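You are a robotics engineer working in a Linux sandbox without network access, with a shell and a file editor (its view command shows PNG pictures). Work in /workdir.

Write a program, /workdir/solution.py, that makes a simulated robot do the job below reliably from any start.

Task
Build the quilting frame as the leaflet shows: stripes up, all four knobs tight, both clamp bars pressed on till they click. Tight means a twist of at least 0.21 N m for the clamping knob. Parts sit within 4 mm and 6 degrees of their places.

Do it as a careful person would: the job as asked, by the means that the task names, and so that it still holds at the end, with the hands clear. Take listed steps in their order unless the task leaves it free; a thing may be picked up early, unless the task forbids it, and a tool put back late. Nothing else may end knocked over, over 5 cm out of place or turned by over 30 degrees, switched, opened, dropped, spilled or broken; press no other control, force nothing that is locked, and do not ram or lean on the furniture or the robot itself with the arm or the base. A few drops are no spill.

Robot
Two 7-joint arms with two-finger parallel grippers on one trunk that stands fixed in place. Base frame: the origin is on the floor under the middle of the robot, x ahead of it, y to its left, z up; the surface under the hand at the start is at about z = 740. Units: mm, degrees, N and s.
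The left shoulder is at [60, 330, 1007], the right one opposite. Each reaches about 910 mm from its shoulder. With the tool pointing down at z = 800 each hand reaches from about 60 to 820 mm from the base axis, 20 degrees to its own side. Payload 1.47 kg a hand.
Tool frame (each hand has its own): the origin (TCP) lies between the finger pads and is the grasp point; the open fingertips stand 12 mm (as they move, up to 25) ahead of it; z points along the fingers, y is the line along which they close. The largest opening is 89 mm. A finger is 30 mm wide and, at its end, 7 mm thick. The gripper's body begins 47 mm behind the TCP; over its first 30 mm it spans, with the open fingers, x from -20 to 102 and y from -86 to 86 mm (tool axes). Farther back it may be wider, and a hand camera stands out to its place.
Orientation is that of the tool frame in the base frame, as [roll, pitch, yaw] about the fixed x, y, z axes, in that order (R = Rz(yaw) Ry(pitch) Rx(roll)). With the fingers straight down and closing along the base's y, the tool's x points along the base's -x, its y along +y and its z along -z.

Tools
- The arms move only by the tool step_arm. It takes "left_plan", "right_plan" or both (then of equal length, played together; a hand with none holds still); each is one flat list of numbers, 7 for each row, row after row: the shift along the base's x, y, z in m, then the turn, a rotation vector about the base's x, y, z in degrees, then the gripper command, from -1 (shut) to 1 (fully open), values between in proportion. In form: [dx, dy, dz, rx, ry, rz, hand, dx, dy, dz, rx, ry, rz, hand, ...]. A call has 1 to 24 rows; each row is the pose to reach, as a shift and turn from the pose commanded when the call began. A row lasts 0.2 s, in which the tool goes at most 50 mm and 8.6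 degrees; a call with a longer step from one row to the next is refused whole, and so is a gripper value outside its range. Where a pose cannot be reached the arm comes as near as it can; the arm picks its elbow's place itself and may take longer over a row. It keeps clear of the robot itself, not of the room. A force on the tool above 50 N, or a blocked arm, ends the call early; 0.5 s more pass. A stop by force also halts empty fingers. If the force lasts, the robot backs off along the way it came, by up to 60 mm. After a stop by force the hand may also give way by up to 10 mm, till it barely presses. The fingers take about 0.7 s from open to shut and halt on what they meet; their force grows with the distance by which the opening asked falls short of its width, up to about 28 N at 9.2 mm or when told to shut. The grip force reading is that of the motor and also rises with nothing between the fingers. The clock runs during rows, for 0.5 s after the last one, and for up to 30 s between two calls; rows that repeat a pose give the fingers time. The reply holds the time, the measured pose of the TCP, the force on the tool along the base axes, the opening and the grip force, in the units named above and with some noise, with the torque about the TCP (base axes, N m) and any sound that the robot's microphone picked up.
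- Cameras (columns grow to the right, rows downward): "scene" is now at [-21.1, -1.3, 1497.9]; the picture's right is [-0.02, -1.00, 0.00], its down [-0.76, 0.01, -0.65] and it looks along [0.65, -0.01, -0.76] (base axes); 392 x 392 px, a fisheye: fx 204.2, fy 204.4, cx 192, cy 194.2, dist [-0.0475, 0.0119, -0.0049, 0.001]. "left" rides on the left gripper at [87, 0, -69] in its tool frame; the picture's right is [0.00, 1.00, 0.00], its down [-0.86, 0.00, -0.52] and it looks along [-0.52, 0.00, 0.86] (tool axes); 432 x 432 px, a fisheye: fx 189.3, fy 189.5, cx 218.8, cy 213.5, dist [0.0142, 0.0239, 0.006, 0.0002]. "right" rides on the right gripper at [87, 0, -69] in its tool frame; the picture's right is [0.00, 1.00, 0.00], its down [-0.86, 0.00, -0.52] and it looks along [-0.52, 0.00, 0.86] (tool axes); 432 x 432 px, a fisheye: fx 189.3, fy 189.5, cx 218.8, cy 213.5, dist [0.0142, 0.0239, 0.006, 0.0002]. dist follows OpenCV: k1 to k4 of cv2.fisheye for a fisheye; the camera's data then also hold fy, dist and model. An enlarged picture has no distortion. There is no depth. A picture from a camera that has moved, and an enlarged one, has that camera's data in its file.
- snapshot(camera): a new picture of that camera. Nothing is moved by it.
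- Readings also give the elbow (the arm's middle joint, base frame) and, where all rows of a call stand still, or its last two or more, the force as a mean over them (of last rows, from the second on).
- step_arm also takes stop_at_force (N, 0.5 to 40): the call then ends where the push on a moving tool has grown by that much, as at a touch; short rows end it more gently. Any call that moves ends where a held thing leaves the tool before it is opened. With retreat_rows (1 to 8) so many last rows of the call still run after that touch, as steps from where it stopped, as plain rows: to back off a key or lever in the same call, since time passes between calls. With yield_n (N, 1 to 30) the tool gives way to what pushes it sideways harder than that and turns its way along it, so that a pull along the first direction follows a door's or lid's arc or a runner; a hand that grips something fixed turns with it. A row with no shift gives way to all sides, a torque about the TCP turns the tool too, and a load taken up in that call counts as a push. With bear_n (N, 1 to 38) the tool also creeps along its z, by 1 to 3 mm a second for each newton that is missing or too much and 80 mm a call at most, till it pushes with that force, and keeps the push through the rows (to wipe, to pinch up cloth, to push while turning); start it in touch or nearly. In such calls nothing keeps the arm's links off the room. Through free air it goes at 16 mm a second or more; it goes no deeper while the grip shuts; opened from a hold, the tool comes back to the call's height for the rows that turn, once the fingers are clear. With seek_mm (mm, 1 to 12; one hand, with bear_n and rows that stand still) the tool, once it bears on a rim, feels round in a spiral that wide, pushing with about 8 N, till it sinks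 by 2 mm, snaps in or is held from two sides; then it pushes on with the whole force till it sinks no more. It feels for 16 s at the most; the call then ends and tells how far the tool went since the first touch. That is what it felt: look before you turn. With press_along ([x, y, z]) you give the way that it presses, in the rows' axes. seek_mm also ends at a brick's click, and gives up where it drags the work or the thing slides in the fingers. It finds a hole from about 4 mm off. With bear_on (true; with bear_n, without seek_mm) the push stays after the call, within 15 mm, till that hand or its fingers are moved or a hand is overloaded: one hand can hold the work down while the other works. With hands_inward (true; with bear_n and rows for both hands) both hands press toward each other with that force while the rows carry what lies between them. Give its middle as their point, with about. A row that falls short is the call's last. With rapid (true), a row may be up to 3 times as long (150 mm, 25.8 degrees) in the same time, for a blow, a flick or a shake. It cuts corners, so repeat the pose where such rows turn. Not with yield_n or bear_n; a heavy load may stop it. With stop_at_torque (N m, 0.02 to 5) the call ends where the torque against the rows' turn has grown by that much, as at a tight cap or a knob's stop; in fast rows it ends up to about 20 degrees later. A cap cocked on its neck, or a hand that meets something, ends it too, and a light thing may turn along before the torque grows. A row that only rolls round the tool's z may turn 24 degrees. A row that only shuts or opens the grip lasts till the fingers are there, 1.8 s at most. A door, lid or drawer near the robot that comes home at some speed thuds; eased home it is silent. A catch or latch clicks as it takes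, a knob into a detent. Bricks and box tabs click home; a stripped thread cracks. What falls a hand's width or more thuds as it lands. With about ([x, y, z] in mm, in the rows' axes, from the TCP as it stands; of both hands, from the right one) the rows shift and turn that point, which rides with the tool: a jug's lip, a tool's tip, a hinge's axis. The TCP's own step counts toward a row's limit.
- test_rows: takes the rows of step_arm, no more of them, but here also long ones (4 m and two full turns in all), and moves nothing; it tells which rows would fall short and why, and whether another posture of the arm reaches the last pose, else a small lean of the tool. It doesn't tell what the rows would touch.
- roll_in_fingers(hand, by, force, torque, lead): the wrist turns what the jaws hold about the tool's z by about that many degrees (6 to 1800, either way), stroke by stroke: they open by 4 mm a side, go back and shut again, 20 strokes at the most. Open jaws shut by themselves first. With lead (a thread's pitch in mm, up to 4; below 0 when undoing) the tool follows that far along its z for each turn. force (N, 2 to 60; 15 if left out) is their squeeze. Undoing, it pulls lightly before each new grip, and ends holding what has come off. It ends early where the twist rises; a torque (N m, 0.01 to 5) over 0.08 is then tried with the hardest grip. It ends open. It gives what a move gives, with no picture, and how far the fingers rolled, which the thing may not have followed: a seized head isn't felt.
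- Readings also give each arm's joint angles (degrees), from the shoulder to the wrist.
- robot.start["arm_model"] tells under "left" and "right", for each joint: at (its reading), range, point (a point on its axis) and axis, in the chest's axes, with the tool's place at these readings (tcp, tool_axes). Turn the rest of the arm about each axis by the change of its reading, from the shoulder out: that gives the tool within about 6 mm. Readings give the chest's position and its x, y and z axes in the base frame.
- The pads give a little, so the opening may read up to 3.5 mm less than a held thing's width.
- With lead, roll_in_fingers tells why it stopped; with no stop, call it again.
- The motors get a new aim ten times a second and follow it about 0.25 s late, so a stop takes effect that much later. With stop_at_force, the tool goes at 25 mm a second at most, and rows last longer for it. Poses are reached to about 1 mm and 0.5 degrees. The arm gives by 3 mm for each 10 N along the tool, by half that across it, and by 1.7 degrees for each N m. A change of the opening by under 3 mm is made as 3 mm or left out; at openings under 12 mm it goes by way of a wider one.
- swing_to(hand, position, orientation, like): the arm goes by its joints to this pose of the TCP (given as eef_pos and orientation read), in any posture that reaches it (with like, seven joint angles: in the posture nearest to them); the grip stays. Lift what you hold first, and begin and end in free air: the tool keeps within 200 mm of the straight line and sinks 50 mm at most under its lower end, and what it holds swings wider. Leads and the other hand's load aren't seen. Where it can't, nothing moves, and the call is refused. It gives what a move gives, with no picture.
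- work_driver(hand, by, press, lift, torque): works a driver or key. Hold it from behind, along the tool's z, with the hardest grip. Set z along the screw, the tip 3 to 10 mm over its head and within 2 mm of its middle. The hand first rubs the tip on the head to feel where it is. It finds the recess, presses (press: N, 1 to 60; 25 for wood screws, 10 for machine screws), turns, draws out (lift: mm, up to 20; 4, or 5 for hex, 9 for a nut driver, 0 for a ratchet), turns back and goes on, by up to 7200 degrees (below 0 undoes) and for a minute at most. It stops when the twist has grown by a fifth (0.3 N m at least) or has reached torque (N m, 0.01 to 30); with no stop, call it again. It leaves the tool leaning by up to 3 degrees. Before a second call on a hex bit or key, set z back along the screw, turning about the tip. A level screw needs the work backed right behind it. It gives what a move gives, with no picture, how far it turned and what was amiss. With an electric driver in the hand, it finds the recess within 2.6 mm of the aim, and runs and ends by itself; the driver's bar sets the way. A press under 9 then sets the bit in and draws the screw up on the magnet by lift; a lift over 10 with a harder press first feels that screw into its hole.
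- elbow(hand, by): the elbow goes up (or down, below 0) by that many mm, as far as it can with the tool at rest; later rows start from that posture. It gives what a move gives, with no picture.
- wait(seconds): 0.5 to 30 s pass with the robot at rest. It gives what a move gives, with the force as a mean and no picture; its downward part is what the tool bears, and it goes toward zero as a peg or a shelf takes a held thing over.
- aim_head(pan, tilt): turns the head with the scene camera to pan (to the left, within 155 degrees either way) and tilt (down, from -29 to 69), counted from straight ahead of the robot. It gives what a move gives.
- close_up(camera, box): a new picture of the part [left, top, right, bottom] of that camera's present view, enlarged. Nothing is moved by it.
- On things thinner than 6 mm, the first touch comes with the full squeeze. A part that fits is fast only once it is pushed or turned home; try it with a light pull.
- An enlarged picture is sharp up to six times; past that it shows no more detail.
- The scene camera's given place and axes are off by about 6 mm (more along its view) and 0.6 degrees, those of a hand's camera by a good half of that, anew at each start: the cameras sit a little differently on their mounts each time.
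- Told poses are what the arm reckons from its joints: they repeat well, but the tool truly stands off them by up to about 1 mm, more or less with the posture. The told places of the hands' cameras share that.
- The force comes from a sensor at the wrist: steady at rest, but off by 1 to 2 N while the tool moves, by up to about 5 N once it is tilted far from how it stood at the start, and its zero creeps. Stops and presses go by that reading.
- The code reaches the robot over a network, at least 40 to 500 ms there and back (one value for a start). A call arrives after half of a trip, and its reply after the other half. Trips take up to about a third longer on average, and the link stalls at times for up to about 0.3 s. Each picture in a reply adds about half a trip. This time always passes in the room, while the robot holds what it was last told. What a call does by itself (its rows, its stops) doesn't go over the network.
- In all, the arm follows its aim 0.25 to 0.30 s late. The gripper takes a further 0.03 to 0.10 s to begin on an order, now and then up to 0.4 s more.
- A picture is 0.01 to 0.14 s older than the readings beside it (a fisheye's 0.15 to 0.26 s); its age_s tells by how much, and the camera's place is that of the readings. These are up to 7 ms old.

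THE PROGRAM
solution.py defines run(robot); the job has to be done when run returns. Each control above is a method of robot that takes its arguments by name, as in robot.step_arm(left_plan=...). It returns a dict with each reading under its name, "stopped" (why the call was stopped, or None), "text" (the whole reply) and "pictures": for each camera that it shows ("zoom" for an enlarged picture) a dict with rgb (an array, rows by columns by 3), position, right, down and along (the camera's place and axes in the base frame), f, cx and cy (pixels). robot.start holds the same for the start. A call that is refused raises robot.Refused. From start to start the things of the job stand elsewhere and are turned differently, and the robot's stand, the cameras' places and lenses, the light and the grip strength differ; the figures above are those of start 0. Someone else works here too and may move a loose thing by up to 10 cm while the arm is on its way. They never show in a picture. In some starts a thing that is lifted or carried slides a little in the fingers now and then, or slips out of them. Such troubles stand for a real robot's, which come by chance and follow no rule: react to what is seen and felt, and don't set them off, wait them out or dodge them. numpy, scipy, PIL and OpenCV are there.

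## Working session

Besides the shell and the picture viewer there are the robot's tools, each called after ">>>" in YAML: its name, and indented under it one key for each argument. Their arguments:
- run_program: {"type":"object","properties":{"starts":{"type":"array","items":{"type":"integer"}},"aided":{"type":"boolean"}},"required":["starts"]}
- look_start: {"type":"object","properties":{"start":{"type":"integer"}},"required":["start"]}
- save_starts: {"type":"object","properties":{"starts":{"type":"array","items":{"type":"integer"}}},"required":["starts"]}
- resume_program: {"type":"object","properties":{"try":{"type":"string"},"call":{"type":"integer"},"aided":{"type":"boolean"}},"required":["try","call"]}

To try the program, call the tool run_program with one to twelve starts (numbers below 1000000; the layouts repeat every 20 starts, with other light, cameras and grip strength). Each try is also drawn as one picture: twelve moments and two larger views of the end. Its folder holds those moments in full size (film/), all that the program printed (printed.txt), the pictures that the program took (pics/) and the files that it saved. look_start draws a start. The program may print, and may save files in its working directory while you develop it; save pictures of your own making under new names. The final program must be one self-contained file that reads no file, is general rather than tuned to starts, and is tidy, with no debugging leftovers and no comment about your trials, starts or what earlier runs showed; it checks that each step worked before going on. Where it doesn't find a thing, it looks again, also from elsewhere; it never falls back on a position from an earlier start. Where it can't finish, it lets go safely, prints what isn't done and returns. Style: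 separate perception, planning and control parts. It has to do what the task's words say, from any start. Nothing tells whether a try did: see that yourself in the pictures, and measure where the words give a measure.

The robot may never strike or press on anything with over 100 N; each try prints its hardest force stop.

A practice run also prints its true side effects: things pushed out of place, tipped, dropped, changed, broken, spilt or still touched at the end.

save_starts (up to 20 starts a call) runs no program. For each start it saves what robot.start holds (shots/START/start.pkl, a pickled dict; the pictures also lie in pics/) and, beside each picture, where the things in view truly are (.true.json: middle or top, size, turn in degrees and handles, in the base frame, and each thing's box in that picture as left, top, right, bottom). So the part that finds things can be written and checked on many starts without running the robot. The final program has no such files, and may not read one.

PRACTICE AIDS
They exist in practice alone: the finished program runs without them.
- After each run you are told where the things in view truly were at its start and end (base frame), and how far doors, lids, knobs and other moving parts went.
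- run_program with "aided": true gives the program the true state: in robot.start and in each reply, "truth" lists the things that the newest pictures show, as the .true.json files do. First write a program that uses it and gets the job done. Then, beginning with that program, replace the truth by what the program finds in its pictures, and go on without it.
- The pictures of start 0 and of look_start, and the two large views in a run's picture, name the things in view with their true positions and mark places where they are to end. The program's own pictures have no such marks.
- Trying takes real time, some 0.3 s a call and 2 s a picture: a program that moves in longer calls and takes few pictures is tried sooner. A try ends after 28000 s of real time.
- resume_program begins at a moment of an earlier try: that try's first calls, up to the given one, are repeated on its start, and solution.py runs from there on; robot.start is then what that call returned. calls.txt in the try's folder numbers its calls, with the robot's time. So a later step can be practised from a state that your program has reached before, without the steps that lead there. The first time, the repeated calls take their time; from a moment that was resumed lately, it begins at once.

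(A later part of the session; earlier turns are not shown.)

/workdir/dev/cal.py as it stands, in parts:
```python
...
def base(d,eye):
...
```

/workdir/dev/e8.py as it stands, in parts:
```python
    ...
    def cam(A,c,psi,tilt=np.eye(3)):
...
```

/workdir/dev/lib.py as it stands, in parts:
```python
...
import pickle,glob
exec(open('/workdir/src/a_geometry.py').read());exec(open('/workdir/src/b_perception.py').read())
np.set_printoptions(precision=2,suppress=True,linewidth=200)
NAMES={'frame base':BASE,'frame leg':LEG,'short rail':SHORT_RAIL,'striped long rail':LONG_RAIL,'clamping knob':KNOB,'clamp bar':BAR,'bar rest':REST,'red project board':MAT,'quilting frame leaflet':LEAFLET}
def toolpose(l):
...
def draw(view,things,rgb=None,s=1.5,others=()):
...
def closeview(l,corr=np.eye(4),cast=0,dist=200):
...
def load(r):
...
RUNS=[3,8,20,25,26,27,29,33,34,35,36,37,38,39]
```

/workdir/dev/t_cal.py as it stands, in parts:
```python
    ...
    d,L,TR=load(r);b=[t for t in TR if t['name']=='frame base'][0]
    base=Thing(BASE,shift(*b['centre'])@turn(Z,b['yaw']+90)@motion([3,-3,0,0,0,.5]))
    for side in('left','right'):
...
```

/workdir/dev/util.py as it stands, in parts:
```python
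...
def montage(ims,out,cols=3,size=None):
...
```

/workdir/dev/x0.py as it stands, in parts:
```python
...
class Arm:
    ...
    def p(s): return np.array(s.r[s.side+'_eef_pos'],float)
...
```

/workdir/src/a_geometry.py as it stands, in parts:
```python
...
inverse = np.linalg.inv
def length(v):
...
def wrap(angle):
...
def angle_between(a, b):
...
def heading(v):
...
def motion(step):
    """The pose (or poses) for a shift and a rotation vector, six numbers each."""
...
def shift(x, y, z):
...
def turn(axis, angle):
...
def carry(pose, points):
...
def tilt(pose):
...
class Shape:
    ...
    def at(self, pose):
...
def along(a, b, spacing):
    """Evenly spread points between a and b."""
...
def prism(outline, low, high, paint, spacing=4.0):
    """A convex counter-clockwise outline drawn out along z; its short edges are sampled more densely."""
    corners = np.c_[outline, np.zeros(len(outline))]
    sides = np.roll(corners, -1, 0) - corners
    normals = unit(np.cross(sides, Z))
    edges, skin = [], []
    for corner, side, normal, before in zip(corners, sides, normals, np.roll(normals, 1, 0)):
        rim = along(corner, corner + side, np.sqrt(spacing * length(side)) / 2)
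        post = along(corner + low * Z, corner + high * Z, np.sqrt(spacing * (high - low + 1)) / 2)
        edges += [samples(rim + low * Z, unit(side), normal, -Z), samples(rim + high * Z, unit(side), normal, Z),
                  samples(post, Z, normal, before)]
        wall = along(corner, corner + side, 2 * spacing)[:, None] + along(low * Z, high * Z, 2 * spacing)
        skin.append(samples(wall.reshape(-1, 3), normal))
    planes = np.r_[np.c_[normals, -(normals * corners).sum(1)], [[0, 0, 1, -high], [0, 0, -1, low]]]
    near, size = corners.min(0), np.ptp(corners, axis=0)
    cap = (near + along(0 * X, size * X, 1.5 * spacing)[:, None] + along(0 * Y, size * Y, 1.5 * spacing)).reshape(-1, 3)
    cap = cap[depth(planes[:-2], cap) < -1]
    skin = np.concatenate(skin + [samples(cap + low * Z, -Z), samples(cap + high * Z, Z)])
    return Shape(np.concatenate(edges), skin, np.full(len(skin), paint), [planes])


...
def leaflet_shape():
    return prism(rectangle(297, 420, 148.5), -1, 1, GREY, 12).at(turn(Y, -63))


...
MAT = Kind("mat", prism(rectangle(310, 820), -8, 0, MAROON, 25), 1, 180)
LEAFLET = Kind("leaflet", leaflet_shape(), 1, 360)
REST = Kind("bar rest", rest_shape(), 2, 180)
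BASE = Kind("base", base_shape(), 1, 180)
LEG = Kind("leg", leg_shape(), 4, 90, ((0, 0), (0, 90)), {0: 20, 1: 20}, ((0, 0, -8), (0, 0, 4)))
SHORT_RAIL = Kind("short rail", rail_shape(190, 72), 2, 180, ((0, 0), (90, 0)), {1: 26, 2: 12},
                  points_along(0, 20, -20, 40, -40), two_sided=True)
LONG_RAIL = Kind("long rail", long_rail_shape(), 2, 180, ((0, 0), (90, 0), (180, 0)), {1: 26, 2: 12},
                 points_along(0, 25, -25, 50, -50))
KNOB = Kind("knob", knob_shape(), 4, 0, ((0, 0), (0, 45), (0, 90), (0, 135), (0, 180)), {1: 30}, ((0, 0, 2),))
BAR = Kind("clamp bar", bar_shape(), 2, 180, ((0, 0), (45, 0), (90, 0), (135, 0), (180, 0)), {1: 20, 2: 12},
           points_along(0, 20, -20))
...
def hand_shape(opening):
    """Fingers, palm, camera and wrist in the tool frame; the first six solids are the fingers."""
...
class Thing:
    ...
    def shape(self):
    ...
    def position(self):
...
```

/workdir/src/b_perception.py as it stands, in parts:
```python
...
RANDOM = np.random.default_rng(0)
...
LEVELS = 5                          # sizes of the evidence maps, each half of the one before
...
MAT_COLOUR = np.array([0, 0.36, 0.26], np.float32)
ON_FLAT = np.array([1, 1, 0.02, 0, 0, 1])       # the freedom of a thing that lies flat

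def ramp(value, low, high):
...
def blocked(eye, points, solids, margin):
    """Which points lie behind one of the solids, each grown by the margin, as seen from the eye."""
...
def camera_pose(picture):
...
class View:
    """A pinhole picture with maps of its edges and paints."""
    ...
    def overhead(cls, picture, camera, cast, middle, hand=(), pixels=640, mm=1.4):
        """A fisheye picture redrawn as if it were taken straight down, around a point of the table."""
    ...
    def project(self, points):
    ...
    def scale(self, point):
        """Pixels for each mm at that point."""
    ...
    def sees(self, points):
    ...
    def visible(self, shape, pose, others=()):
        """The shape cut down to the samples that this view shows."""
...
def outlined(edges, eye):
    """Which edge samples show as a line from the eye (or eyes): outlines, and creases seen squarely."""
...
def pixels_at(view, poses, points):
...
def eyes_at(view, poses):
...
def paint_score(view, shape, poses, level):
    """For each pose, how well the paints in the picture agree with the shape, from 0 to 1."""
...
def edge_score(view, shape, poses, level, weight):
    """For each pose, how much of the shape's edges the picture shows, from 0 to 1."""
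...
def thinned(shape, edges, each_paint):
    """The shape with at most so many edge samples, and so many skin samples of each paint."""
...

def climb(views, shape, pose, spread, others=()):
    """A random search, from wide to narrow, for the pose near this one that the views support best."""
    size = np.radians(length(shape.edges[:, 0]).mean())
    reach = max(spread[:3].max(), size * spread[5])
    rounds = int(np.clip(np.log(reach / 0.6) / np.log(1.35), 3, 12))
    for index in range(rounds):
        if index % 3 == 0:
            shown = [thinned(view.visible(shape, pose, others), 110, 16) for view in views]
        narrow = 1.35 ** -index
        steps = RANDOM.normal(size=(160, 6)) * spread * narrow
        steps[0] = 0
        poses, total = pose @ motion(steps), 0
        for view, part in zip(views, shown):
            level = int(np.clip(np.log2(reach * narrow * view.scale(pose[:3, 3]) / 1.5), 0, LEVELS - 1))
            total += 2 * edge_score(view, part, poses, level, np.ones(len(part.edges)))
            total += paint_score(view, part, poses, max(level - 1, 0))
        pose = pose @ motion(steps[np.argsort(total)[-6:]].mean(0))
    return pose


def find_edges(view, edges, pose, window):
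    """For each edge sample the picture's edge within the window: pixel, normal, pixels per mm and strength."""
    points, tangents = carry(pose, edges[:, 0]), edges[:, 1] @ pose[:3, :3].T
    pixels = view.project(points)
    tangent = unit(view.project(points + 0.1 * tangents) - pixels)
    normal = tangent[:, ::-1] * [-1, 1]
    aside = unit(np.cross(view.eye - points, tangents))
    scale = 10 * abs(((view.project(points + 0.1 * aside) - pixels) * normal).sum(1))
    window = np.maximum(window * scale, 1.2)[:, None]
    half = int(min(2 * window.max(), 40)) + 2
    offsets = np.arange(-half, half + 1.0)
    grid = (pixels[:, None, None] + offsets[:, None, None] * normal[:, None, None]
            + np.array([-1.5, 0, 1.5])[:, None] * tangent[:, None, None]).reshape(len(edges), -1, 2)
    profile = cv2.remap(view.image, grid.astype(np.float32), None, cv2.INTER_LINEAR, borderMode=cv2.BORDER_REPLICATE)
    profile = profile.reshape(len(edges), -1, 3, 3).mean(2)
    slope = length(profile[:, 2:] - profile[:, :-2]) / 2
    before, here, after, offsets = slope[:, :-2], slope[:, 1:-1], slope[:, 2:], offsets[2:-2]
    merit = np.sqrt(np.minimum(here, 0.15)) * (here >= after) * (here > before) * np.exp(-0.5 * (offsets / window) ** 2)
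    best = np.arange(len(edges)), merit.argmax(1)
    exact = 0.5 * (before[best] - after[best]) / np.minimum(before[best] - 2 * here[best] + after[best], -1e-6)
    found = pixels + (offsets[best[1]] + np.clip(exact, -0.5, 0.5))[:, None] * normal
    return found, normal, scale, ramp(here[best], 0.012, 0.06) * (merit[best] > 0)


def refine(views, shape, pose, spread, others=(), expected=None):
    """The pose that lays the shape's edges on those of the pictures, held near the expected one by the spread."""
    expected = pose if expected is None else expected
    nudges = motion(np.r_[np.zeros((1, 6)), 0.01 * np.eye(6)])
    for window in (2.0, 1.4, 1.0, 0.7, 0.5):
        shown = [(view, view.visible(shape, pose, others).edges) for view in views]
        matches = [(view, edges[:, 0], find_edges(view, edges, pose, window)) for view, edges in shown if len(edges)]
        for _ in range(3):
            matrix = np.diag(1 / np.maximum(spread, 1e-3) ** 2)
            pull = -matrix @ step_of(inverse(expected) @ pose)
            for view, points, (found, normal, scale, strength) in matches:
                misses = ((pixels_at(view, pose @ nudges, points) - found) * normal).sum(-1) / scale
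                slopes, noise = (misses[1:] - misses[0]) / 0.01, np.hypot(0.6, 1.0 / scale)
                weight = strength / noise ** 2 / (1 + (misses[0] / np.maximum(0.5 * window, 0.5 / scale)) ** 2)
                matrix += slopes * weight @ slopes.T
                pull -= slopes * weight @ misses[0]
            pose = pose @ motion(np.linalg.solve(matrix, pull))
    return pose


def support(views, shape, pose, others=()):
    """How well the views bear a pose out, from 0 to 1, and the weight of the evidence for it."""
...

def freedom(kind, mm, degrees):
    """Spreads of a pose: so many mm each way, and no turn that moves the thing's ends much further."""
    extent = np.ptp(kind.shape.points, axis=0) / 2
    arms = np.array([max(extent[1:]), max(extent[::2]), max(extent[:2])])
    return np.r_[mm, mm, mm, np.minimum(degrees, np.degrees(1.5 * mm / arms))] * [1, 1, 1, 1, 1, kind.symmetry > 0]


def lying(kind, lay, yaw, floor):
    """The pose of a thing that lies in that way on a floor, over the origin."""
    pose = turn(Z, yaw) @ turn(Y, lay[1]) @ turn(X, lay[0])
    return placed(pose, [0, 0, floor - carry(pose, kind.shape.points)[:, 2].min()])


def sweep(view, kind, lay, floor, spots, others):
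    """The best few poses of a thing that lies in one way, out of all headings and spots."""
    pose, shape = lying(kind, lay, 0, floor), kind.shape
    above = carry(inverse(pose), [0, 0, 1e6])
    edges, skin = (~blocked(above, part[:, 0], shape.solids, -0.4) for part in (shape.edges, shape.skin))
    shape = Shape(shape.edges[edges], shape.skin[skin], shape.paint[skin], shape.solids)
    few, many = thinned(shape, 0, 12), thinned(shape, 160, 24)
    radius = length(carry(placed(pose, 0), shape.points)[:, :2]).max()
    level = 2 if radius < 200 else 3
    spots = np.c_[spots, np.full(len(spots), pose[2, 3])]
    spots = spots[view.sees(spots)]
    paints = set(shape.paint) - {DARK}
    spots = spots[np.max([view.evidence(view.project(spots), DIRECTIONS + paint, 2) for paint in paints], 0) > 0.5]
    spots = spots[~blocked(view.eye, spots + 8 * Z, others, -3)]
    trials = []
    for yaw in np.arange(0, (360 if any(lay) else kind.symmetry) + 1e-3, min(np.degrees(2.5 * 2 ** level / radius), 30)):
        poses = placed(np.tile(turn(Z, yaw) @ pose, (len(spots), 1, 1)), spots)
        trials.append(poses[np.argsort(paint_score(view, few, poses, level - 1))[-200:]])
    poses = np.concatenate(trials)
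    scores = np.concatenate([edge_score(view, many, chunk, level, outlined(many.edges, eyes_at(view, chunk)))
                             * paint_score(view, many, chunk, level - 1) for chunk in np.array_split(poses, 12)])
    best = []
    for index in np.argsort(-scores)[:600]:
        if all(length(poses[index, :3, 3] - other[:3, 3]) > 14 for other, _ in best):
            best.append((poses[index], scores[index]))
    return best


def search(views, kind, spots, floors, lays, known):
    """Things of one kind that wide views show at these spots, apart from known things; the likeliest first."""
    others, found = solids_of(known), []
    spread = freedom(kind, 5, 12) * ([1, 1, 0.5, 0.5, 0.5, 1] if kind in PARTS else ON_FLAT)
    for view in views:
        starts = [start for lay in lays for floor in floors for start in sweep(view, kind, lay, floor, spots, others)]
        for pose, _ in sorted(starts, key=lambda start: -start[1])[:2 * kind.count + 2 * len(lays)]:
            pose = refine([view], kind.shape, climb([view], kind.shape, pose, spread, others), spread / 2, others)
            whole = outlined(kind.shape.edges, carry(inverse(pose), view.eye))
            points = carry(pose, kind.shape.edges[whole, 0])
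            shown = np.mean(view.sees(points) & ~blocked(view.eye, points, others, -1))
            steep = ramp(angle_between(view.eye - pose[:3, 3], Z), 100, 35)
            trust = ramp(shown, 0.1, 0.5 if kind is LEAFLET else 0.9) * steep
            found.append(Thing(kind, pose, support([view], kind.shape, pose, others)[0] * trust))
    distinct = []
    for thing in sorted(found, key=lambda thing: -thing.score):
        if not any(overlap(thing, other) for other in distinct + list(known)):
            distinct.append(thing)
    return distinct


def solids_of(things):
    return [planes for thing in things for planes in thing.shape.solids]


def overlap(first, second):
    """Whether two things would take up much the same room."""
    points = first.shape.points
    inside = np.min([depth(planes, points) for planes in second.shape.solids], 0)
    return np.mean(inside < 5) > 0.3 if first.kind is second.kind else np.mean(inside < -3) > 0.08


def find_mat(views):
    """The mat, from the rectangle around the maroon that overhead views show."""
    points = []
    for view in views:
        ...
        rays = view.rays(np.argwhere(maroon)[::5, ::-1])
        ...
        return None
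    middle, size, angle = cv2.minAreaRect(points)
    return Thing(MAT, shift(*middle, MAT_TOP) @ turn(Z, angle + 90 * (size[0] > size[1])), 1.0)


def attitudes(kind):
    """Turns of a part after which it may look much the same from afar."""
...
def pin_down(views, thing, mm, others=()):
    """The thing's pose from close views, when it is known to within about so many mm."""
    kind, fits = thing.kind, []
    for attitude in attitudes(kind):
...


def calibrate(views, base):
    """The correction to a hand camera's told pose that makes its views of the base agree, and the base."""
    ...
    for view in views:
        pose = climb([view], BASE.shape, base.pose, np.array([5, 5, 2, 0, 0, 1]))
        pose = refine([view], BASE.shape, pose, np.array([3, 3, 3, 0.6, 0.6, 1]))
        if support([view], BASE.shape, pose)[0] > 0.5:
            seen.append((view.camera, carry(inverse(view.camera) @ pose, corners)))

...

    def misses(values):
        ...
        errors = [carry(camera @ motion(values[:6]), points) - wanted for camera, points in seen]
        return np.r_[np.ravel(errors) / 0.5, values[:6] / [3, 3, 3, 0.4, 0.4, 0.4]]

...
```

View /workdir/m0.png

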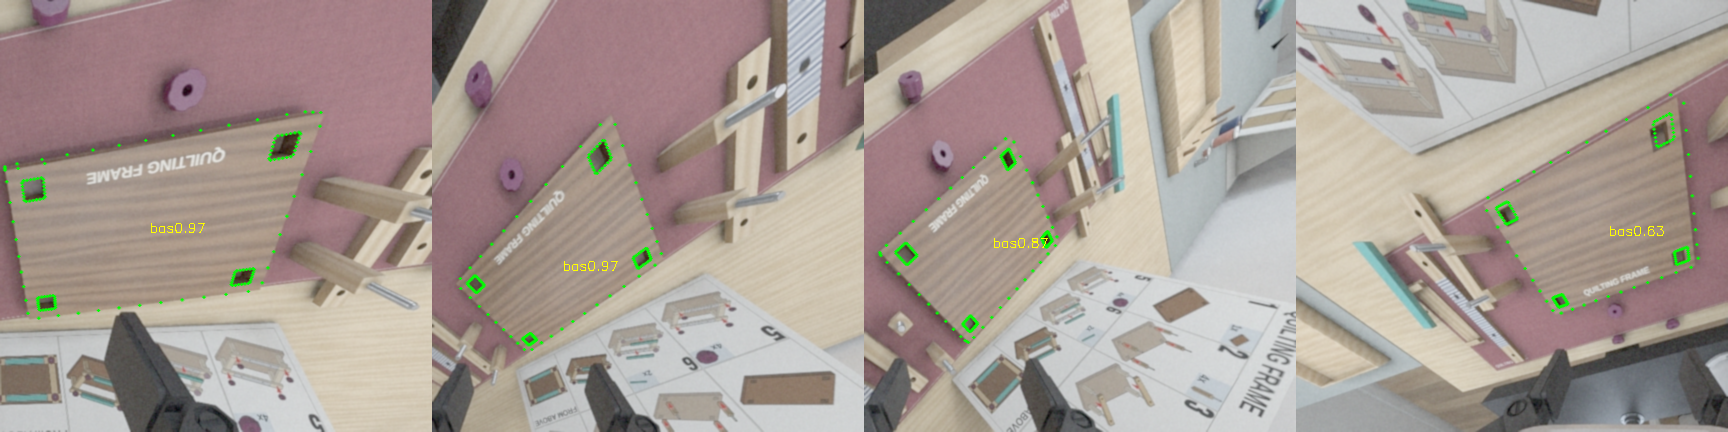

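```bash
cd /workdir/src && python3 - <<'E'
s=open('b_perception.py').read()
i=s.index('def climb(');j=s.index('def find_edges(')
s=s[:i]+'''def climb(views, shape, pose, spread, others=()):
    """A random search, from wide to narrow, for the pose near this one that the views support best."""
    reach = spread[:3].max()
    for index in range(int(np.clip(np.log(reach / 0.4) / np.log(1.3), 3, 12))):
        if index % 3 == 0:
            shown = [thinned(view.visible(shape, pose, others), 110, 16) for view in views]
            moves = [(pixels_at(view, pose @ NUDGES, part.edges[:, 0]) / view.scale(pose[:3, 3])).reshape(7, -1)
                     for view, part in zip(views, shown)]
            slopes = np.concatenate([move[1:] - move[0] for move in moves], 1) / 0.01
            stiffness = slopes @ slopes.T / max(slopes.shape[1], 1)
        scatter = inverse(np.diag(1 / np.maximum(spread, 1e-3) ** 2) + stiffness / reach ** 2)
        steps = RANDOM.normal(size=(160, 6)) @ np.linalg.cholesky(scatter).T
        steps[0] = 0
        poses, total = pose @ motion(steps), 0
        for view, part in zip(views, shown):
            level = int(np.clip(np.log2(reach * view.scale(pose[:3, 3]) / 1.2), 0, LEVELS - 1))
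            total += 2 * edge_score(view, part, poses, level, np.ones(len(part.edges)))
            total += paint_score(view, part, poses, max(level - 1, 0))
        pose, reach = pose @ motion(steps[np.argsort(total)[-6:]].mean(0)), reach / 1.3
    return pose


'''+s[j:]
s=s.replace('''    nudges = motion(np.r_[np.zeros((1, 6)), 0.01 * np.eye(6)])
''','').replace("pose @ nudges","pose @ NUDGES").replace('''ON_FLAT =''','''NUDGES = motion(np.r_[np.zeros((1, 6)), 0.01 * np.eye(6)])
ON_FLAT =''')
i=s.index('def freedom(');j=s.index('def lying(')
s=s[:i]+'''def best_fit(views, shape, starts, spread, others=()):
    """The best pose found from any of the starts, and its support."""
    fits = []
    for start in starts:
        pose = refine(views, shape, climb(views, shape, start, spread, others), spread, others)
        fits.append((pose, *support(views, shape, pose, others)))
    return max(fits, key=lambda fit: fit[2])[:2]


def spreads(mm, degrees):
    return np.repeat([mm, degrees], 3).astype(float)


'''+s[j:]
s=s.replace("spread = freedom(kind, 5, 12) * (","spread = spreads(5, 10) * (")
s=s.replace('''            pose = refine([view], kind.shape, climb([view], kind.shape, pose, spread, others), spread / 2, others)
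''','''            pose, score = best_fit([view], kind.shape, [pose], spread, others)
''').replace("support([view], kind.shape, pose, others)[0] * trust","score * trust")
s=s.replace("[1, 1, 0.5, 0.5, 0.5, 1] if kind","[1, 1, 0.3, 0.4, 0.4, 1] if kind")
i=s.index('    kind, fits = thing.kind, []');j=s.index('def calibrate(')
s=s[:i]+'''    shape, starts = thing.kind.shape, [thing.pose @ attitude for attitude in attitudes(thing.kind)]
    pose, _ = best_fit(views, shape, starts * (1 + (len(starts) < 3)), spreads(mm, 15), others)
    return Thing(thing.kind, *best_fit(views, shape, [pose, pose], spreads(2.5, 6), others))


'''+s[j:]
s=s.replace('''        pose = climb([view], BASE.shape, base.pose, np.array([5, 5, 2, 0, 0, 1]))
        pose = refine([view], BASE.shape, pose, np.array([3, 3, 3, 0.6, 0.6, 1]))
        if support([view], BASE.shape, pose)[0] > 0.5:
''','''        pose, score = best_fit([view], BASE.shape, [base.pose] * 4, np.array([8, 8, 8, 0.5, 0.5, 1.5]))
        if score > 0.72:
''').replace("values[:6] / [3, 3, 3, 0.4, 0.4, 0.4]","values[:6] / spreads(4, 0.4)")
open('b_perception.py','w').write(s)
E
cd ../dev && sed -i 's/motion(\[3,-3,0,0,0,.5\])/motion([5,-5,0,0,0,1])/' t_cal.py && python3 t_cal.py | awk '{print}' | cut -c1-75 | tail -8
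cat > t_survey.py <<'E'
from lib import *
import multiprocessing as mp
C=pickle.load(open('cal.pkl','rb'))
def one(r):
    d,L,TR=load(r);t0=time.time()
    B=np.array([t for t in TR if t['name']=='frame base'][0]['centre']);V=[]
    for l in [l for l in L if l['tag']=='survey' and 'box' not in l]:
        pic=l['pic'];corr,cast=C[r,l['side']];cam=camera_pose(pic)@corr
        V.append(View.overhead(pic,cam,cast,cam[:3,3]-60*l['R'][:,0],hand_shape(89).at(toolpose(l)).solids[:8]))
    mat=find_mat(V)
    g=np.stack(np.meshgrid(np.arange(-260,220,7.),np.arange(-560,560,7.)),-1).reshape(-1,2)+B[:2]
    known=[];line=f'{r} mat{mat.position[:2]-B[:2]-[-45,0]} {heading(mat.pose[:3,0]):.0f}'
    for k in (BASE,LONG_RAIL,LEG,SHORT_RAIL,KNOB,BAR,REST,LEAFLET):
        F=search(V,k,g,[740 if k is LEAFLET else 746],k.lays if k in(KNOB,BAR) else k.lays[:1],known)
        line+=' |'+k.name[:5]
        for i,f in enumerate(F[:k.count+1]):
            dd=min([length(np.array(t['centre'][:2])-f.position[:2]) for t in TR if NAMES[t['name']] is k]+[999])
            line+=f' {"/" if i==k.count else ""}{f.score*100:.0f}'+(f'({dd:.0f})' if dd>5 and k is not LEAFLET and i<k.count else '')
        known+=[f for f in F[:k.count] if f.score>.3]
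    pickle.dump([(t.kind.name,t.pose,t.score) for t in known+[mat]],open(f'/tmp/known{r}.pkl','wb'))
    return line+f' {time.time()-t0:.0f}s',[draw(v,known,s=1) for v in V]
if __name__=='__main__':
    R=[int(a) for a in sys.argv[1:]] or RUNS
    with mp.Pool(2) as p: res=p.map(one,R)
    for l,_ in res: print(l)
    montage([i for _,ims in res[:3] for i in ims],'/workdir/m0.png',4,500)
E
OMP_NUM_THREADS=1 OPENBLAS_NUM_THREADS=1 python3 t_survey.py
```

```text
36 l [ 5.41  0.42  1.3   0.21 -0.2   0.49] [ 0.1  -0.35] rms [0.1  0.11] [0
36 r [ 0.18  4.2  -1.04 -0.02 -0.2  -0.08] [ 1.23 -0.88] rms [0.17 0.22] [0
37 l [1.41 1.66 3.16 0.12 0.07 0.46] [-0.08  0.25] rms [0.19 0.16] [1.   0.
37 r [-2.75  3.05  0.22 -0.06 -0.25 -0.27] [-0.6  -0.63] rms [0.1 0.3] [0.9
38 l [ 0.82  1.74  2.29 -0.29 -0.05  0.1 ] [1.04 0.26] rms [0.47 0.26] [0.9
38 r [-6.17 -0.94  3.2  -0.05  0.13 -0.45] [-0.24  2.55] rms [0.13 0.12] [0
39 l [-1.45  4.24  0.55  0.19 -0.3   0.24] [-0.38  0.53] rms [0.61 0.33] [0
39 r [-1.14  3.34 -9.45  0.12 -0.42 -0.28] [-1.51  0.94] rms [0.09 0.19] [0
3 mat[-1.74 -0.49] 2 |base 75 /21 |long  77 67 /39 |leg 93 90 85 83 /57 |short 76 72 /49 |knob 97 97 93 83 |clamp 99 68 /49 |bar r 77 49(257) /48 |leafl 43 /26 20s
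8 mat[0.1  0.53] 0 |base 81 /22 |long  84 78 |leg 93 91 90 87 /66 |short 86 75 /50 |knob 97 97 97 96 /75 |clamp 89 86 /61 |bar r 92 56(294) /55 |leafl 56 /25 19s
20 mat[-2.27  0.34] 180 |base 73 /19 |long  86 78 /30 |leg 97 94 85 84 /52 |short 80 75 /51 |knob 98 97 93 91(9) /70 |clamp 91 85(7) /55 |bar r 59(305) 46(377) /43 |leafl 45 /44 19s
25 mat[-2.2  -0.73] 0 |base 74 /21 |long  74 70 /19 |leg 94 92 84 80 /58 |short 72 66 /49 |knob 97 94 93 88 /64 |clamp 81 72 /56 |bar r 52(5) 49(260) /38 |leafl 55 /46 20s
26 mat[-1.58 -0.96] 179 |base 70 /20 |long  94 77 |leg 93 92 86 84 /51 |short 75 68 /60 |knob 98 97 96 93 /59 |clamp 91 87 /52 |bar r 41(215) 34(384) /30 |leafl 29 /27 19s
27 mat[-0.95  1.99] 180 |base 78 /19 |long  83 83 /35 |leg 95 93 89 83 /56 |short 89 80 /56 |knob 100 100 99 98 /64 |clamp 77(5) 71 /54 |bar r 83 47(209) /44 |leafl 37 /25 19s
29 mat[-1.4   2.18] 178 |base 73 /21 |long  81 77 /18 |leg 95 95 82 69 /54 |short 81 73 /46 |knob 98 97 97 96 /18 |clamp 74 66(6) /64 |bar r 54 40(247) /38 |leafl 30 /19 19s
33 mat[-2.52 -1.77] 1 |base 80 /24 |long  88 81 /67 |leg 94 92 86 86 /62 |short 88 80 /59 |knob 100 99 87 72(5) /24 |clamp 90 88 /40 |bar r 84 53(376) /48 |leafl 48 /41 18s
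34 mat[-1.16  0.52] 0 |base 67 /18 |long  73 73 /44 |leg 90 83 75 75 /42 |short 77 75 /50 |knob 95 93 93 87 /61 |clamp 97 84 /50 |bar r 63 45(66) /36 |leafl 33 /31 19s
35 mat[-2.13 -0.43] 1 |base 74 /19 |long  72 72 /36 |leg 96 86 77 66 /57 |short 76 64 /44 |knob 97 95 94 91 /63 |clamp 94 78 /44 |bar r 43(251) 37(250) /33 |leafl 47 /43 20s
36 mat[ 0.08 -1.01] 2 |base 77 /24 |long  86 80 /45 |leg 94 90 85 55(207) /55 |short 86 78 /51 |knob 100 100 100 98 |clamp 79 77(6) /70 |bar r 50(55) 38(206) /37 |leafl 30 /22 19s
37 mat[-1.73  0.78] 179 |base 84 /19 |long  86 74 /19 |leg 96 96 86 80 /56 |short 81 75 /45 |knob 98 97 96 94 /64 |clamp 100 89 /48 |bar r 52(282) 40(159) /39 |leafl 23 /22 19s
38 mat[-0.31  2.07] 0 |base 64 /20 |long  76 73 /24 |leg 96 91 80 69(7) /59 |short 80 69 /51 |knob 99 96 93 86(7) /60 |clamp 84 74 /60 |bar r 55(272) 37(138) /34 |leafl 32 /23 19s
39 mat[-1.84  0.44] 180 |base 72 /25 |long  83 80 /41 |leg 96 95 83 72 /64 |short 77 75 /60 |knob 95 94 87 86 /59 |clamp 88 76(25) /64 |bar r 50(256) 49(300) /48 |leafl 59 /49 19s
```

```bash
cd /workdir/dev && OMP_NUM_THREADS=1 OPENBLAS_NUM_THREADS=1 python3 t_survey.py 36 37 20 >/dev/null
```

```text
(no output)
```

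View /workdir/m0.png

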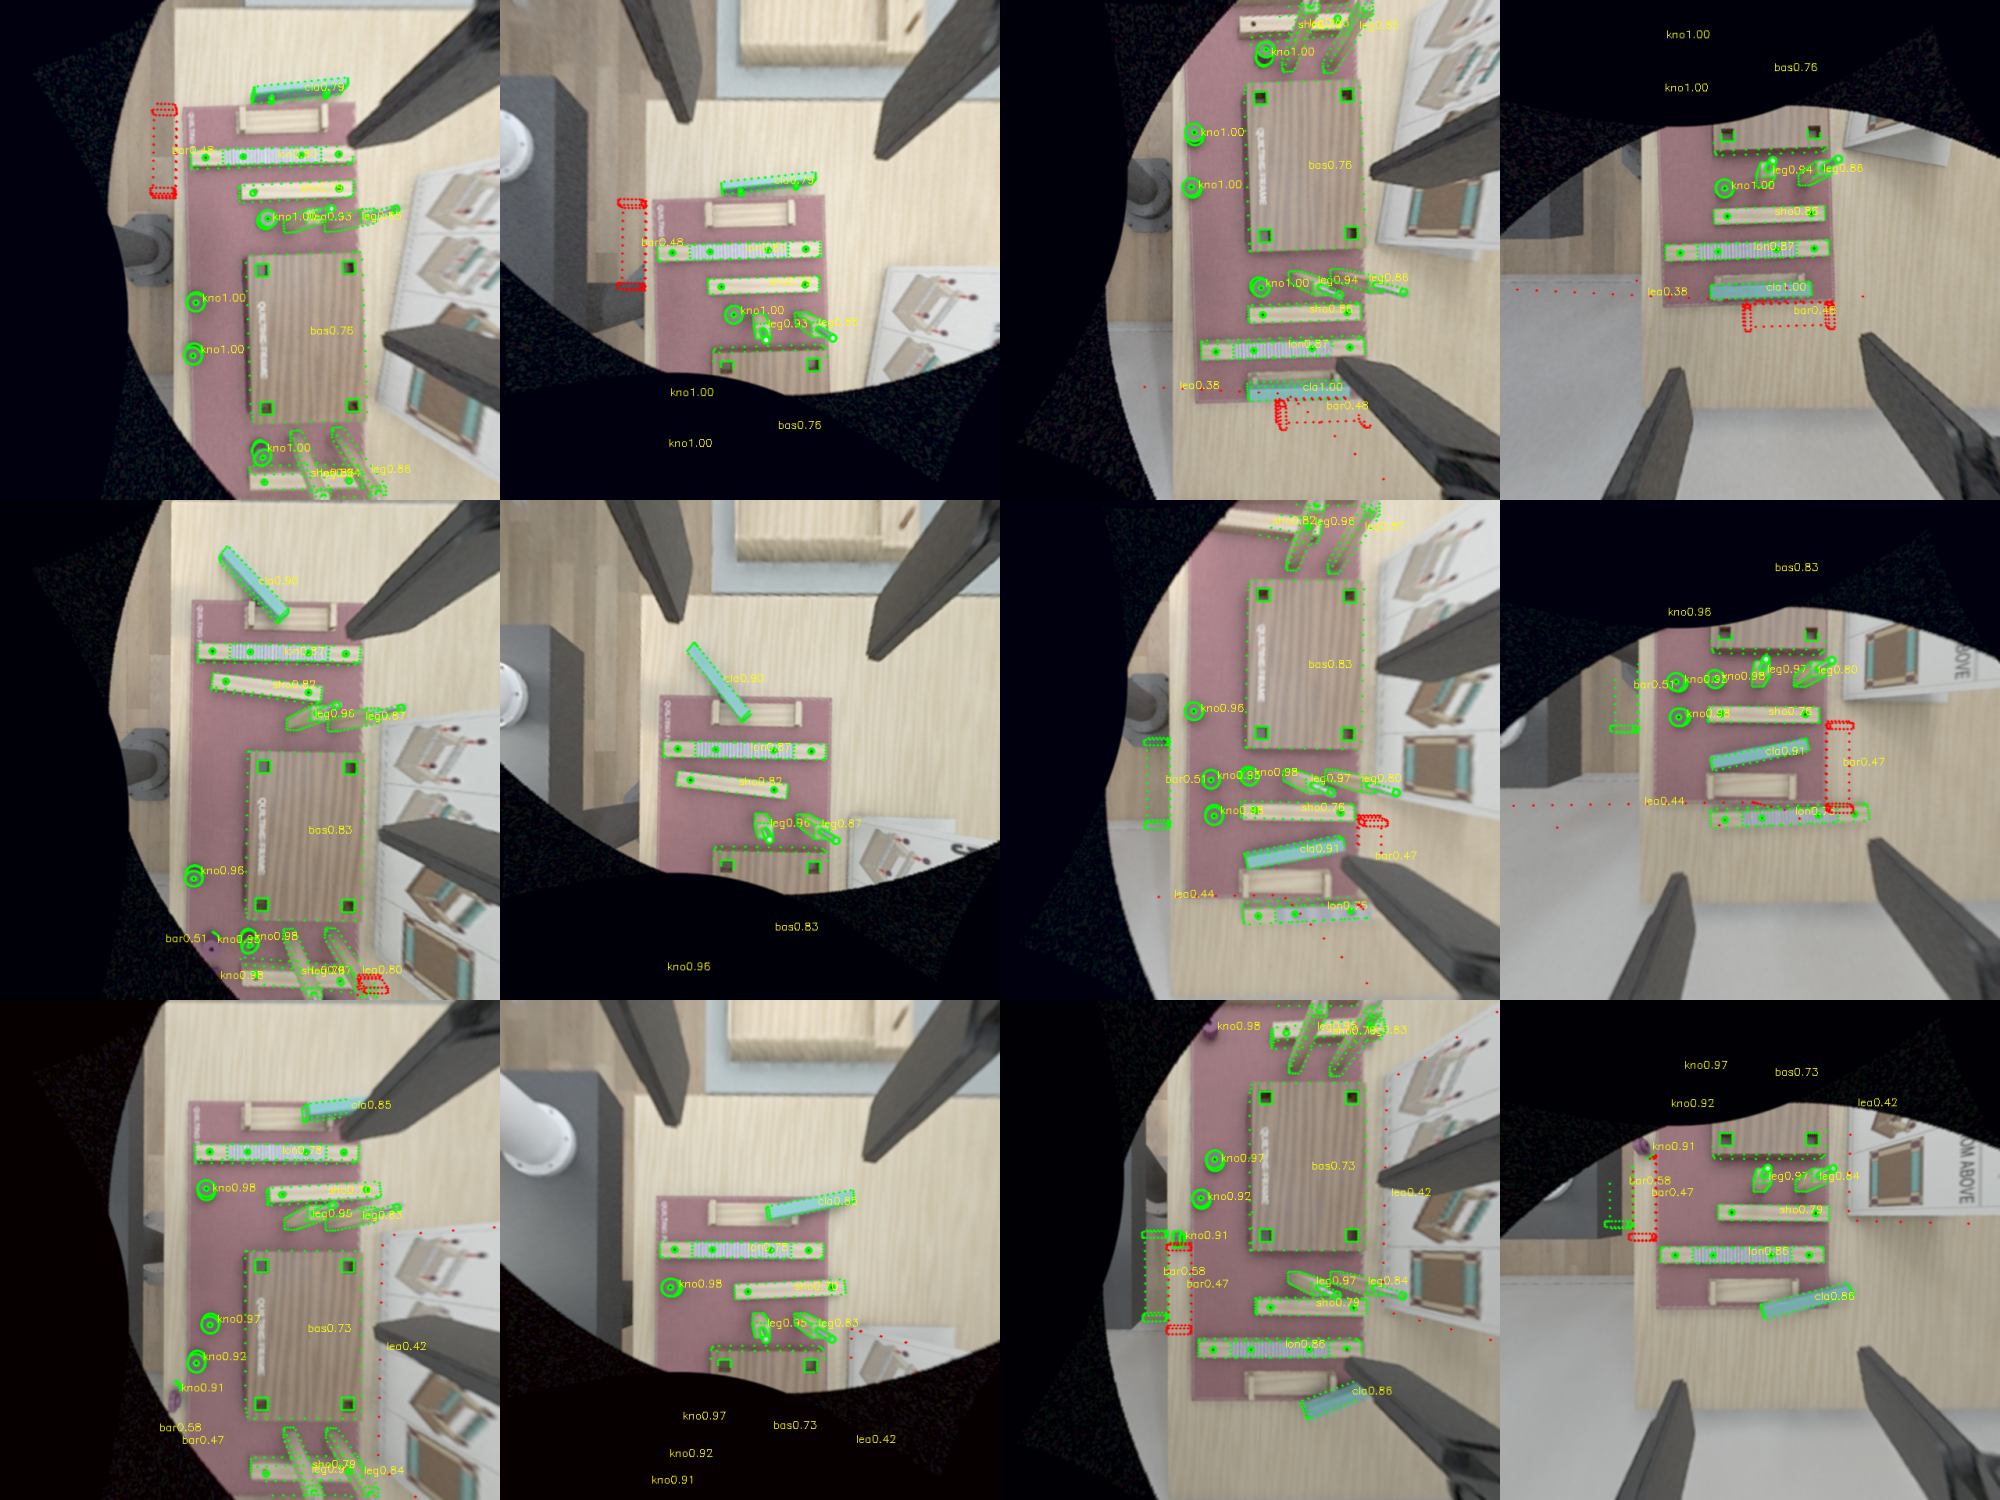

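```bash
cd /workdir/src && python3 - <<'E'
s=open('a_geometry.py').read()
s=s.replace('''        rim = along(corner, corner + side, np.sqrt(spacing * length(side)) / 2)
        post = along(corner + low * Z, corner + high * Z, np.sqrt(spacing * (high - low + 1)) / 2)
''','''        rim = along(corner, corner + side, np.sqrt(length(side) + 2))
        post = along(corner + low * Z, corner + high * Z, np.sqrt(high - low + 2))
''').replace("-1, 1, GREY, 12)","-1, 1, GREY, 10)")
open('a_geometry.py','w').write(s)
s=open('b_perception.py').read()
s=s.replace("few, many = thinned(shape, 0, 12), thinned(shape, 160, 24)","few, many = thinned(shape, 0, 10), thinned(shape, 160, 24)\n    few.edges = RANDOM.permutation(shape.edges[outlined(shape.edges, above)])[:24]")
s=s.replace('''        trials.append(poses[np.argsort(paint_score(view, few, poses, level - 1))[-200:]])''','''        trials.append(poses[np.argsort(rough_score(few, poses, np.ones(len(few.edges))))[-80:]])''')
s=s.replace('''    scores = np.concatenate([edge_score(view, many, chunk, level, outlined(many.edges, eyes_at(view, chunk)))
                             * paint_score(view, many, chunk, level - 1) for chunk in np.array_split(poses, 12)])
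''','''    scores = np.concatenate([rough_score(many, chunk, outlined(many.edges, eyes_at(view, chunk)))
                             for chunk in np.array_split(poses, 6)])
''')
s=s.replace('''    pose, shape = lying(kind, lay, 0, floor), kind.shape
''','''    def rough_score(part, poses, weight):
        return edge_score(view, part, poses, level, weight) * paint_score(view, part, poses, level - 1)

    pose, shape = lying(kind, lay, 0, floor), kind.shape
''')
open('b_perception.py','w').write(s)
s=open('../dev/t_survey.py').read()
s=s.replace("        F=search(V,k,g,","        gg=g[g[:,0]>B[0]+115] if k is LEAFLET else g[(abs(g[:,0]-B[0]+45)<155)&(abs(g[:,1]-B[1])<430)] if k is REST else g\n        F=search(V,k,gg,")
s=s.replace("        known+=","        if k is LEAFLET and F: line+=f' {np.round(F[0].position[:2]-B[:2])} {heading(F[0].pose[:3,0]):.0f}'\n        known+=")
open('../dev/t_survey.py','w').write(s)
E
cd ../dev; export OMP_NUM_THREADS=1 OPENBLAS_NUM_THREADS=1; python3 t_survey.py | sed 's/mat.*|long//'
```

```text
3   76 69 /39 |leg 92 91 85 83 /57 |short 79 78 /50 |knob 96 95 88 82 /59 |clamp 97 67(6) /37 |bar r 84 79 /49 |leafl 43 /25 [157. 148.] 94 20s
8   83 81 /23 |leg 94 91 87 83 /58 |short 84 76 /52 |knob 96 94 92 89 /58 |clamp 99 96 /52 |bar r 93 81 /51 |leafl 49 /42 [ 215. -185.] -103 20s
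20   86 79 /29 |leg 95 92 86 84 /51 |short 82 73 /53 |knob 98 97 93(7) 92 /54 |clamp 85 69(28) /47 |bar r 81 75 /47 |leafl 43 /36 [153. -41.] -1 19s
25   73 71 /25 |leg 95 91 82 81 /56 |short 78 74 /44 |knob 96 95 93 87 /6 |clamp 97 79 /70 |bar r 73 65 /33 |leafl 29 /16 [172. -43.] -8 20s
26   93 79 |leg 93 92 85 85 /74 |short 75 69 /52 |knob 97 95 95 91 /60 |clamp 94(6) 83 /52 |bar r 85 73 /42 |leafl 40 /26 [166. -64.] 3 19s
27   85 83 /40 |leg 96 92 89 84 /60 |short 90 81 /56 |knob 100 99 99 98 /62 |clamp 76(6) 74 /53 |bar r 85 83 /45 |leafl 36 /30 [ 194. -127.] 152 18s
29   82 78 |leg 95 94 86 81 /46 |short 81 74 /47 |knob 97 97 94 91 /55 |clamp 84 72 /62 |bar r 89 77 /43 |leafl 21 /17 [168. -85.] -4 19s
33   89 82 /63 |leg 93 92 87 86 /64 |short 89 81 /54 |knob 98 98 89 70 /60 |clamp 90 84 /61 |bar r 84 77 /57 |leafl 38 /27 [184. -50.] 6 17s
34   75 74 /43 |leg 92 90 83 74 /43 |short 77 76 /45 |knob 89 89 88 82 /61 |clamp 98 79 /44 |bar r 65 63 /47 |leafl 38 /21 [176. -62.] 2 18s
35   74 74 /34 |leg 99 96 85 76(227) /75 |short 75 74 /41 |knob 97 94 89 89 /62 |clamp 96 76(6) /55 |bar r 73 66 /32 |leafl 21 /20 [192. 103.] -160 19s
36   86 82 /48 |leg 96 94 87 86 /68 |short 85 79 /50 |knob 100 100 99 96 /61 |clamp 100 80(6) /47 |bar r 80 49(58) /38 |leafl 19 /18 [219. 283.] -90 18s
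37   88 72 /19 |leg 97 95 87 81 /57 |short 84 74 /47 |knob 98 94 92 91 /61 |clamp 90 87 /25 |bar r 82 71 /45 |leafl 31 /24 [204. 168.] 107 18s
38   78 73 /25 |leg 96 91 86 80 /63 |short 81 71 /54 |knob 99 89 87 86(5) /56 |clamp 80 72 /62 |bar r 88 40(52) /36 |leafl 34 /18 [ 202. -344.] 77 18s
39   82 82 /47 |leg 96 95 83 73 /71 |short 78 77 /61 |knob 97 94 90 88 /56 |clamp 82(5) 70(25) /53 |bar r 81 71 /52 |leafl 36 /35 [158. -41.] -7 17s
```

```bash
cd /workdir/src && python3 - <<'E'
s=open('b_perception.py').read()
i=s.index('def search(');j=s.index('def solids_of(')
s=s[:i]+'''def search(views, kind, spots, floors, lays, known):
    """Things of one kind that wide views show at these spots, apart from known things; the likeliest first."""
    others, shape, found = solids_of(known), kind.shape, []
    spread = spreads(5, 10) * ([1, 1, 0.3, 0.4, 0.4, 1] if kind in PARTS else ON_FLAT)
    for view in views:
        starts = [start for lay in lays for floor in floors for start in sweep(view, kind, lay, floor, spots, others)]
        for start, _ in sorted(starts, key=lambda start: -start[1])[:2 * kind.count + 2 * len(lays)]:
            pose, score = best_fit([view], shape, [start], spread, others)
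            found.append(Thing(kind, pose, score * trust(view, shape, pose, others)))
    found = distinct(found, known)[:2 * kind.count + 2]
    for thing in found:
        weights = np.array([trust(view, shape, thing.pose, others) ** 4 for view in views])
        scores = [best_fit([view], shape, [thing.pose], spread * 0.6, others)[1] if weight > 0.05 else 0
                  for view, weight in zip(views, weights)]
        thing.score = (thing.score + weights @ scores) / (1 + weights.sum())
    return distinct(found, known)


def trust(view, shape, pose, others):
    """How good a look a view gives at a thing: whole and from above is best."""
    points = carry(pose, shape.edges[outlined(shape.edges, carry(inverse(pose), view.eye)), 0])
    shown = np.mean(view.sees(points) & ~blocked(view.eye, points, others, -1))
    return ramp(shown, 0.1, 0.9) * ramp(angle_between(view.eye - pose[:3, 3], Z), 100, 35)


def distinct(things, known):
    kept = []
    for thing in sorted(things, key=lambda thing: -thing.score):
        if not any(overlap(thing, other) for other in kept + list(known)):
            kept.append(thing)
    return kept


'''+s[j:]
s=s.replace('''    return Thing(MAT, shift(*middle, MAT_TOP) @ turn(Z, angle + 90 * (size[0] > size[1])), 1.0)
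''','''    yaw = wrap(2 * (angle + 90 * (size[0] > size[1]))) / 2
    return Thing(MAT, shift(*middle, MAT_TOP) @ turn(Z, yaw), 1.0)


def find_leaflet(views, mat, known):
    """The leaflet, which stands somewhere behind the mat."""
    starts = [mat.pose @ shift(x, y, TABLE_TOP - MAT_TOP) for x in (190, 230) for y in range(-160, 161, 80)]
    return Thing(LEAFLET, *best_fit(views, LEAFLET.shape, starts, np.array([20, 35, 0, 0, 0, 5]), solids_of(known)))
''')
s=s.replace("/ np.log(1.3), 3, 12))","/ np.log(1.3), 3, 16))")
open('b_perception.py','w').write(s)
s=open('../dev/t_survey.py').read()
s=s.replace("        F=search(V,k,gg,","        F=[find_leaflet(V,mat,known)] if k is LEAFLET else search(V,k,gg,")
open('../dev/t_survey.py','w').write(s)
E
cd ../dev; export OMP_NUM_THREADS=1 OPENBLAS_NUM_THREADS=1; python3 t_survey.py | sed 's/mat.*|long//'
```

```text
3   74 69 /39 |leg 90 85 80 74 /59 |short 76 74 /54 |knob 91 90 86 80 /49 |clamp 89 66(5) /43 |bar r 80 74 /41 |leafl 61 [185.  15.] 12 19s
8   83 78 /6 |leg 91 89 84 83 /57 |short 80 73 /55 |knob 94 93 93 89 /46 |clamp 86 81(6) /75 |bar r 88 78 /49 |leafl 72 [153. -40.] 2 20s
20   83 78 /19 |leg 91 86 82 82 /51 |short 72 67 /50 |knob 96 96 91(7) 87 /59 |clamp 88 84(5) /38 |bar r 80 73 /44 |leafl 62 [153. -34.] -1 18s
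25   75 72 /24 |leg 90 86 79 75 /57 |short 73 61 /45 |knob 95 89 89 84 /4 |clamp 88 71 /58 |bar r 70 66 /29 |leafl 56 [176. -14.] -8 20s
26   85 78 /21 |leg 89 86 83 81 /64 |short 75 73 /52 |knob 97 92 92 92 /44 |clamp 90 85 /54 |bar r 82 72 /34 |leafl 59 [166. -65.] 4 20s
27   82 82 /35 |leg 92 89 89 82 /55 |short 80 76 /50 |knob 97 96 96 94 /53 |clamp 77 74(28) /49 |bar r 83 82 /38 |leafl 76 [176.  27.] -10 22s
29   79 77 |leg 92 88 83 79 /52 |short 73 73 /42 |knob 94 90 90 89(5) /53 |clamp 91 74(5) /64 |bar r 84 73 /43 |leafl 55 [172.  25.] -6 21s
33   90 83 /65 |leg 91 90 85 83 /56 |short 88 77 /62 |knob 97 93 88 85 /40 |clamp 89 85 /54 |bar r 82 80 /52 |leafl 77 [178. -43.] 6 21s
34   74 69 /44 |leg 88 87 80 73 /53 |short 74 69 /47 |knob 89 86 84 81 /56 |clamp 93 80(43) /51 |bar r 64 63 /46 |leafl 52 [176. -57.] 3 22s
35   74 72 /38 |leg 92 87 82 76 /60 |short 73 67 /44 |knob 94 93 87 86 /55 |clamp 89 75(5) /42 |bar r 71 67 /41 |leafl 66 [177.  11.] -7 22s
36   87 81 /43 |leg 95 93 84 81 /67 |short 80 77 /51 |knob 98 98 94 94 /41 |clamp 97 78 /58 |bar r 75 49(55) /36 |leafl 71 [180.  77.] -11 22s
37   86 77 /16 |leg 93 87 85 78 /48 |short 78 74 /44 |knob 92 92 92 92 /53 |clamp 85 84 /44 |bar r 80 70 /42 |leafl 67 [149. -14.] -2 22s
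38   77 73 /18 |leg 89 88 84 75 /59 |short 77 74 /51 |knob 95 88 88 71(8) /60 |clamp 74 74 /66 |bar r 85 38(52) /38 |leafl 46 [ 157. -122.] -2 22s
39   80 79 /46 |leg 95 87 82 78 /70 |short 73 71 /56 |knob 92 89 88 88 /56 |clamp 88(5) 75 /53 |bar r 77 72 /41 |leafl 52 [160.  -1.] -7 22s
```

```bash
cd /workdir/dev && cat > t_pin.py <<'E'
from lib import *
import multiprocessing as mp
C=pickle.load(open('cal.pkl','rb'))
KN={k.name:k for k in NAMES.values()}
def one(r):
    d,L,TR=load(r);known=[Thing(KN[n],p,s) for n,p,s in pickle.load(open(f'/tmp/known{r}.pkl','rb'))]
    out=[];ims=[]
    for tag,kind in(('bar',BAR),('knob',KNOB)):
        Z_=[l for l in L if l['tag']==tag]
        for a,b in zip(Z_[::2],Z_[1::2]):
            if r in(26,38) and a['side']=='left': continue
            V=[closeview(l,*C[r,l['side']]) for l in(a,b)]
            f=lambda p:length(V[0].project(np.array(p))-216)+length(V[1].project(np.array(p))-216)
            t=min([t for t in known if t.kind is kind],key=lambda t:f(t.position));tt=min([t for t in TR if NAMES[t['name']] is kind],key=lambda t:f(t['centre']))
            t0=time.time();others=solids_of([k for k in known if k is not t and k.kind not in(MAT,REST)]);n=pin_down(V,t,8,others)
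            c=carry(n.pose,[0,0,-4 if kind is BAR else 0]);dt=tilt(n.pose)-tt['tilt']
            bad=length(c-tt['centre'])>2.5 or abs(dt)>3.5 or n.score<.7
            out.append(f"{tag[0]}{n.score*100:.0f}:{length(c-tt['centre']):.1f},{tt['tilt']}{dt:+.0f}"+('!' if bad else ''))
            if bad: ims+=[draw(v,[n],s=1) for v in V]
    return f'{r} '+' '.join(out)+f' {time.time()-t0:.1f}s',ims
if __name__=='__main__':
    R=[int(a) for a in sys.argv[1:]] or RUNS
    with mp.Pool(2) as p: res=p.map(one,R)
    for l,_ in res: print(l)
    ims=[i for _,ims in res for i in ims][:24]
    if ims: montage(ims,'/workdir/m0.png',6,330)
E
export OMP_NUM_THREADS=1 OPENBLAS_NUM_THREADS=1; python3 t_pin.py
```

```text
3 b77:0.9,7+1 b72:2.0,90-3 k99:1.6,0+1 k92:1.6,0+6! 0.9s
8 b74:2.1,5+0 b75:2.2,180-2 k96:1.6,0+6! k93:2.3,0+4! 0.9s
20 b79:0.4,11+0 b77:0.8,12+1 k95:1.5,0+5! k97:1.5,90-1 0.9s
25 b73:2.0,7+1 b72:0.9,93-3 k90:2.2,48+2 1.0s
26 b88:1.8,7+13! k94:1.3,0+5! 1.0s
27 b75:0.8,93-2 b61:13.2,5+2! k98:1.8,0+5! k92:1.2,0+6! 0.9s
29 b84:0.9,0+5! b66:3.3,45+3! k98:1.8,0+1 k92:1.5,0+5! 0.9s
33 b76:0.7,9+1 b70:7.1,5+10! k93:1.1,48+0 k93:2.2,48+1 1.0s
34 b72:16.4,32-6! b77:1.5,9+2 k95:1.2,0+5! k94:2.1,0+4! 0.9s
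35 b67:1.5,102-2! b91:0.8,9+2 k96:2.4,0+4! k92:1.1,0+5! 0.9s
36 b66:0.5,90+2! b77:1.0,0+1 k98:1.2,0+4! k96:4.0,0+4! 0.8s
37 b89:9.9,7+0! b81:1.6,0+4! k96:2.7,0+4! 0.9s
38 b79:2.5,1+1 k96:1.5,0+6! 0.9s
39 b76:3.2,0+16! b75:2.4,18+17! k95:1.3,37-2 k89:2.4,33-1 0.9s
```

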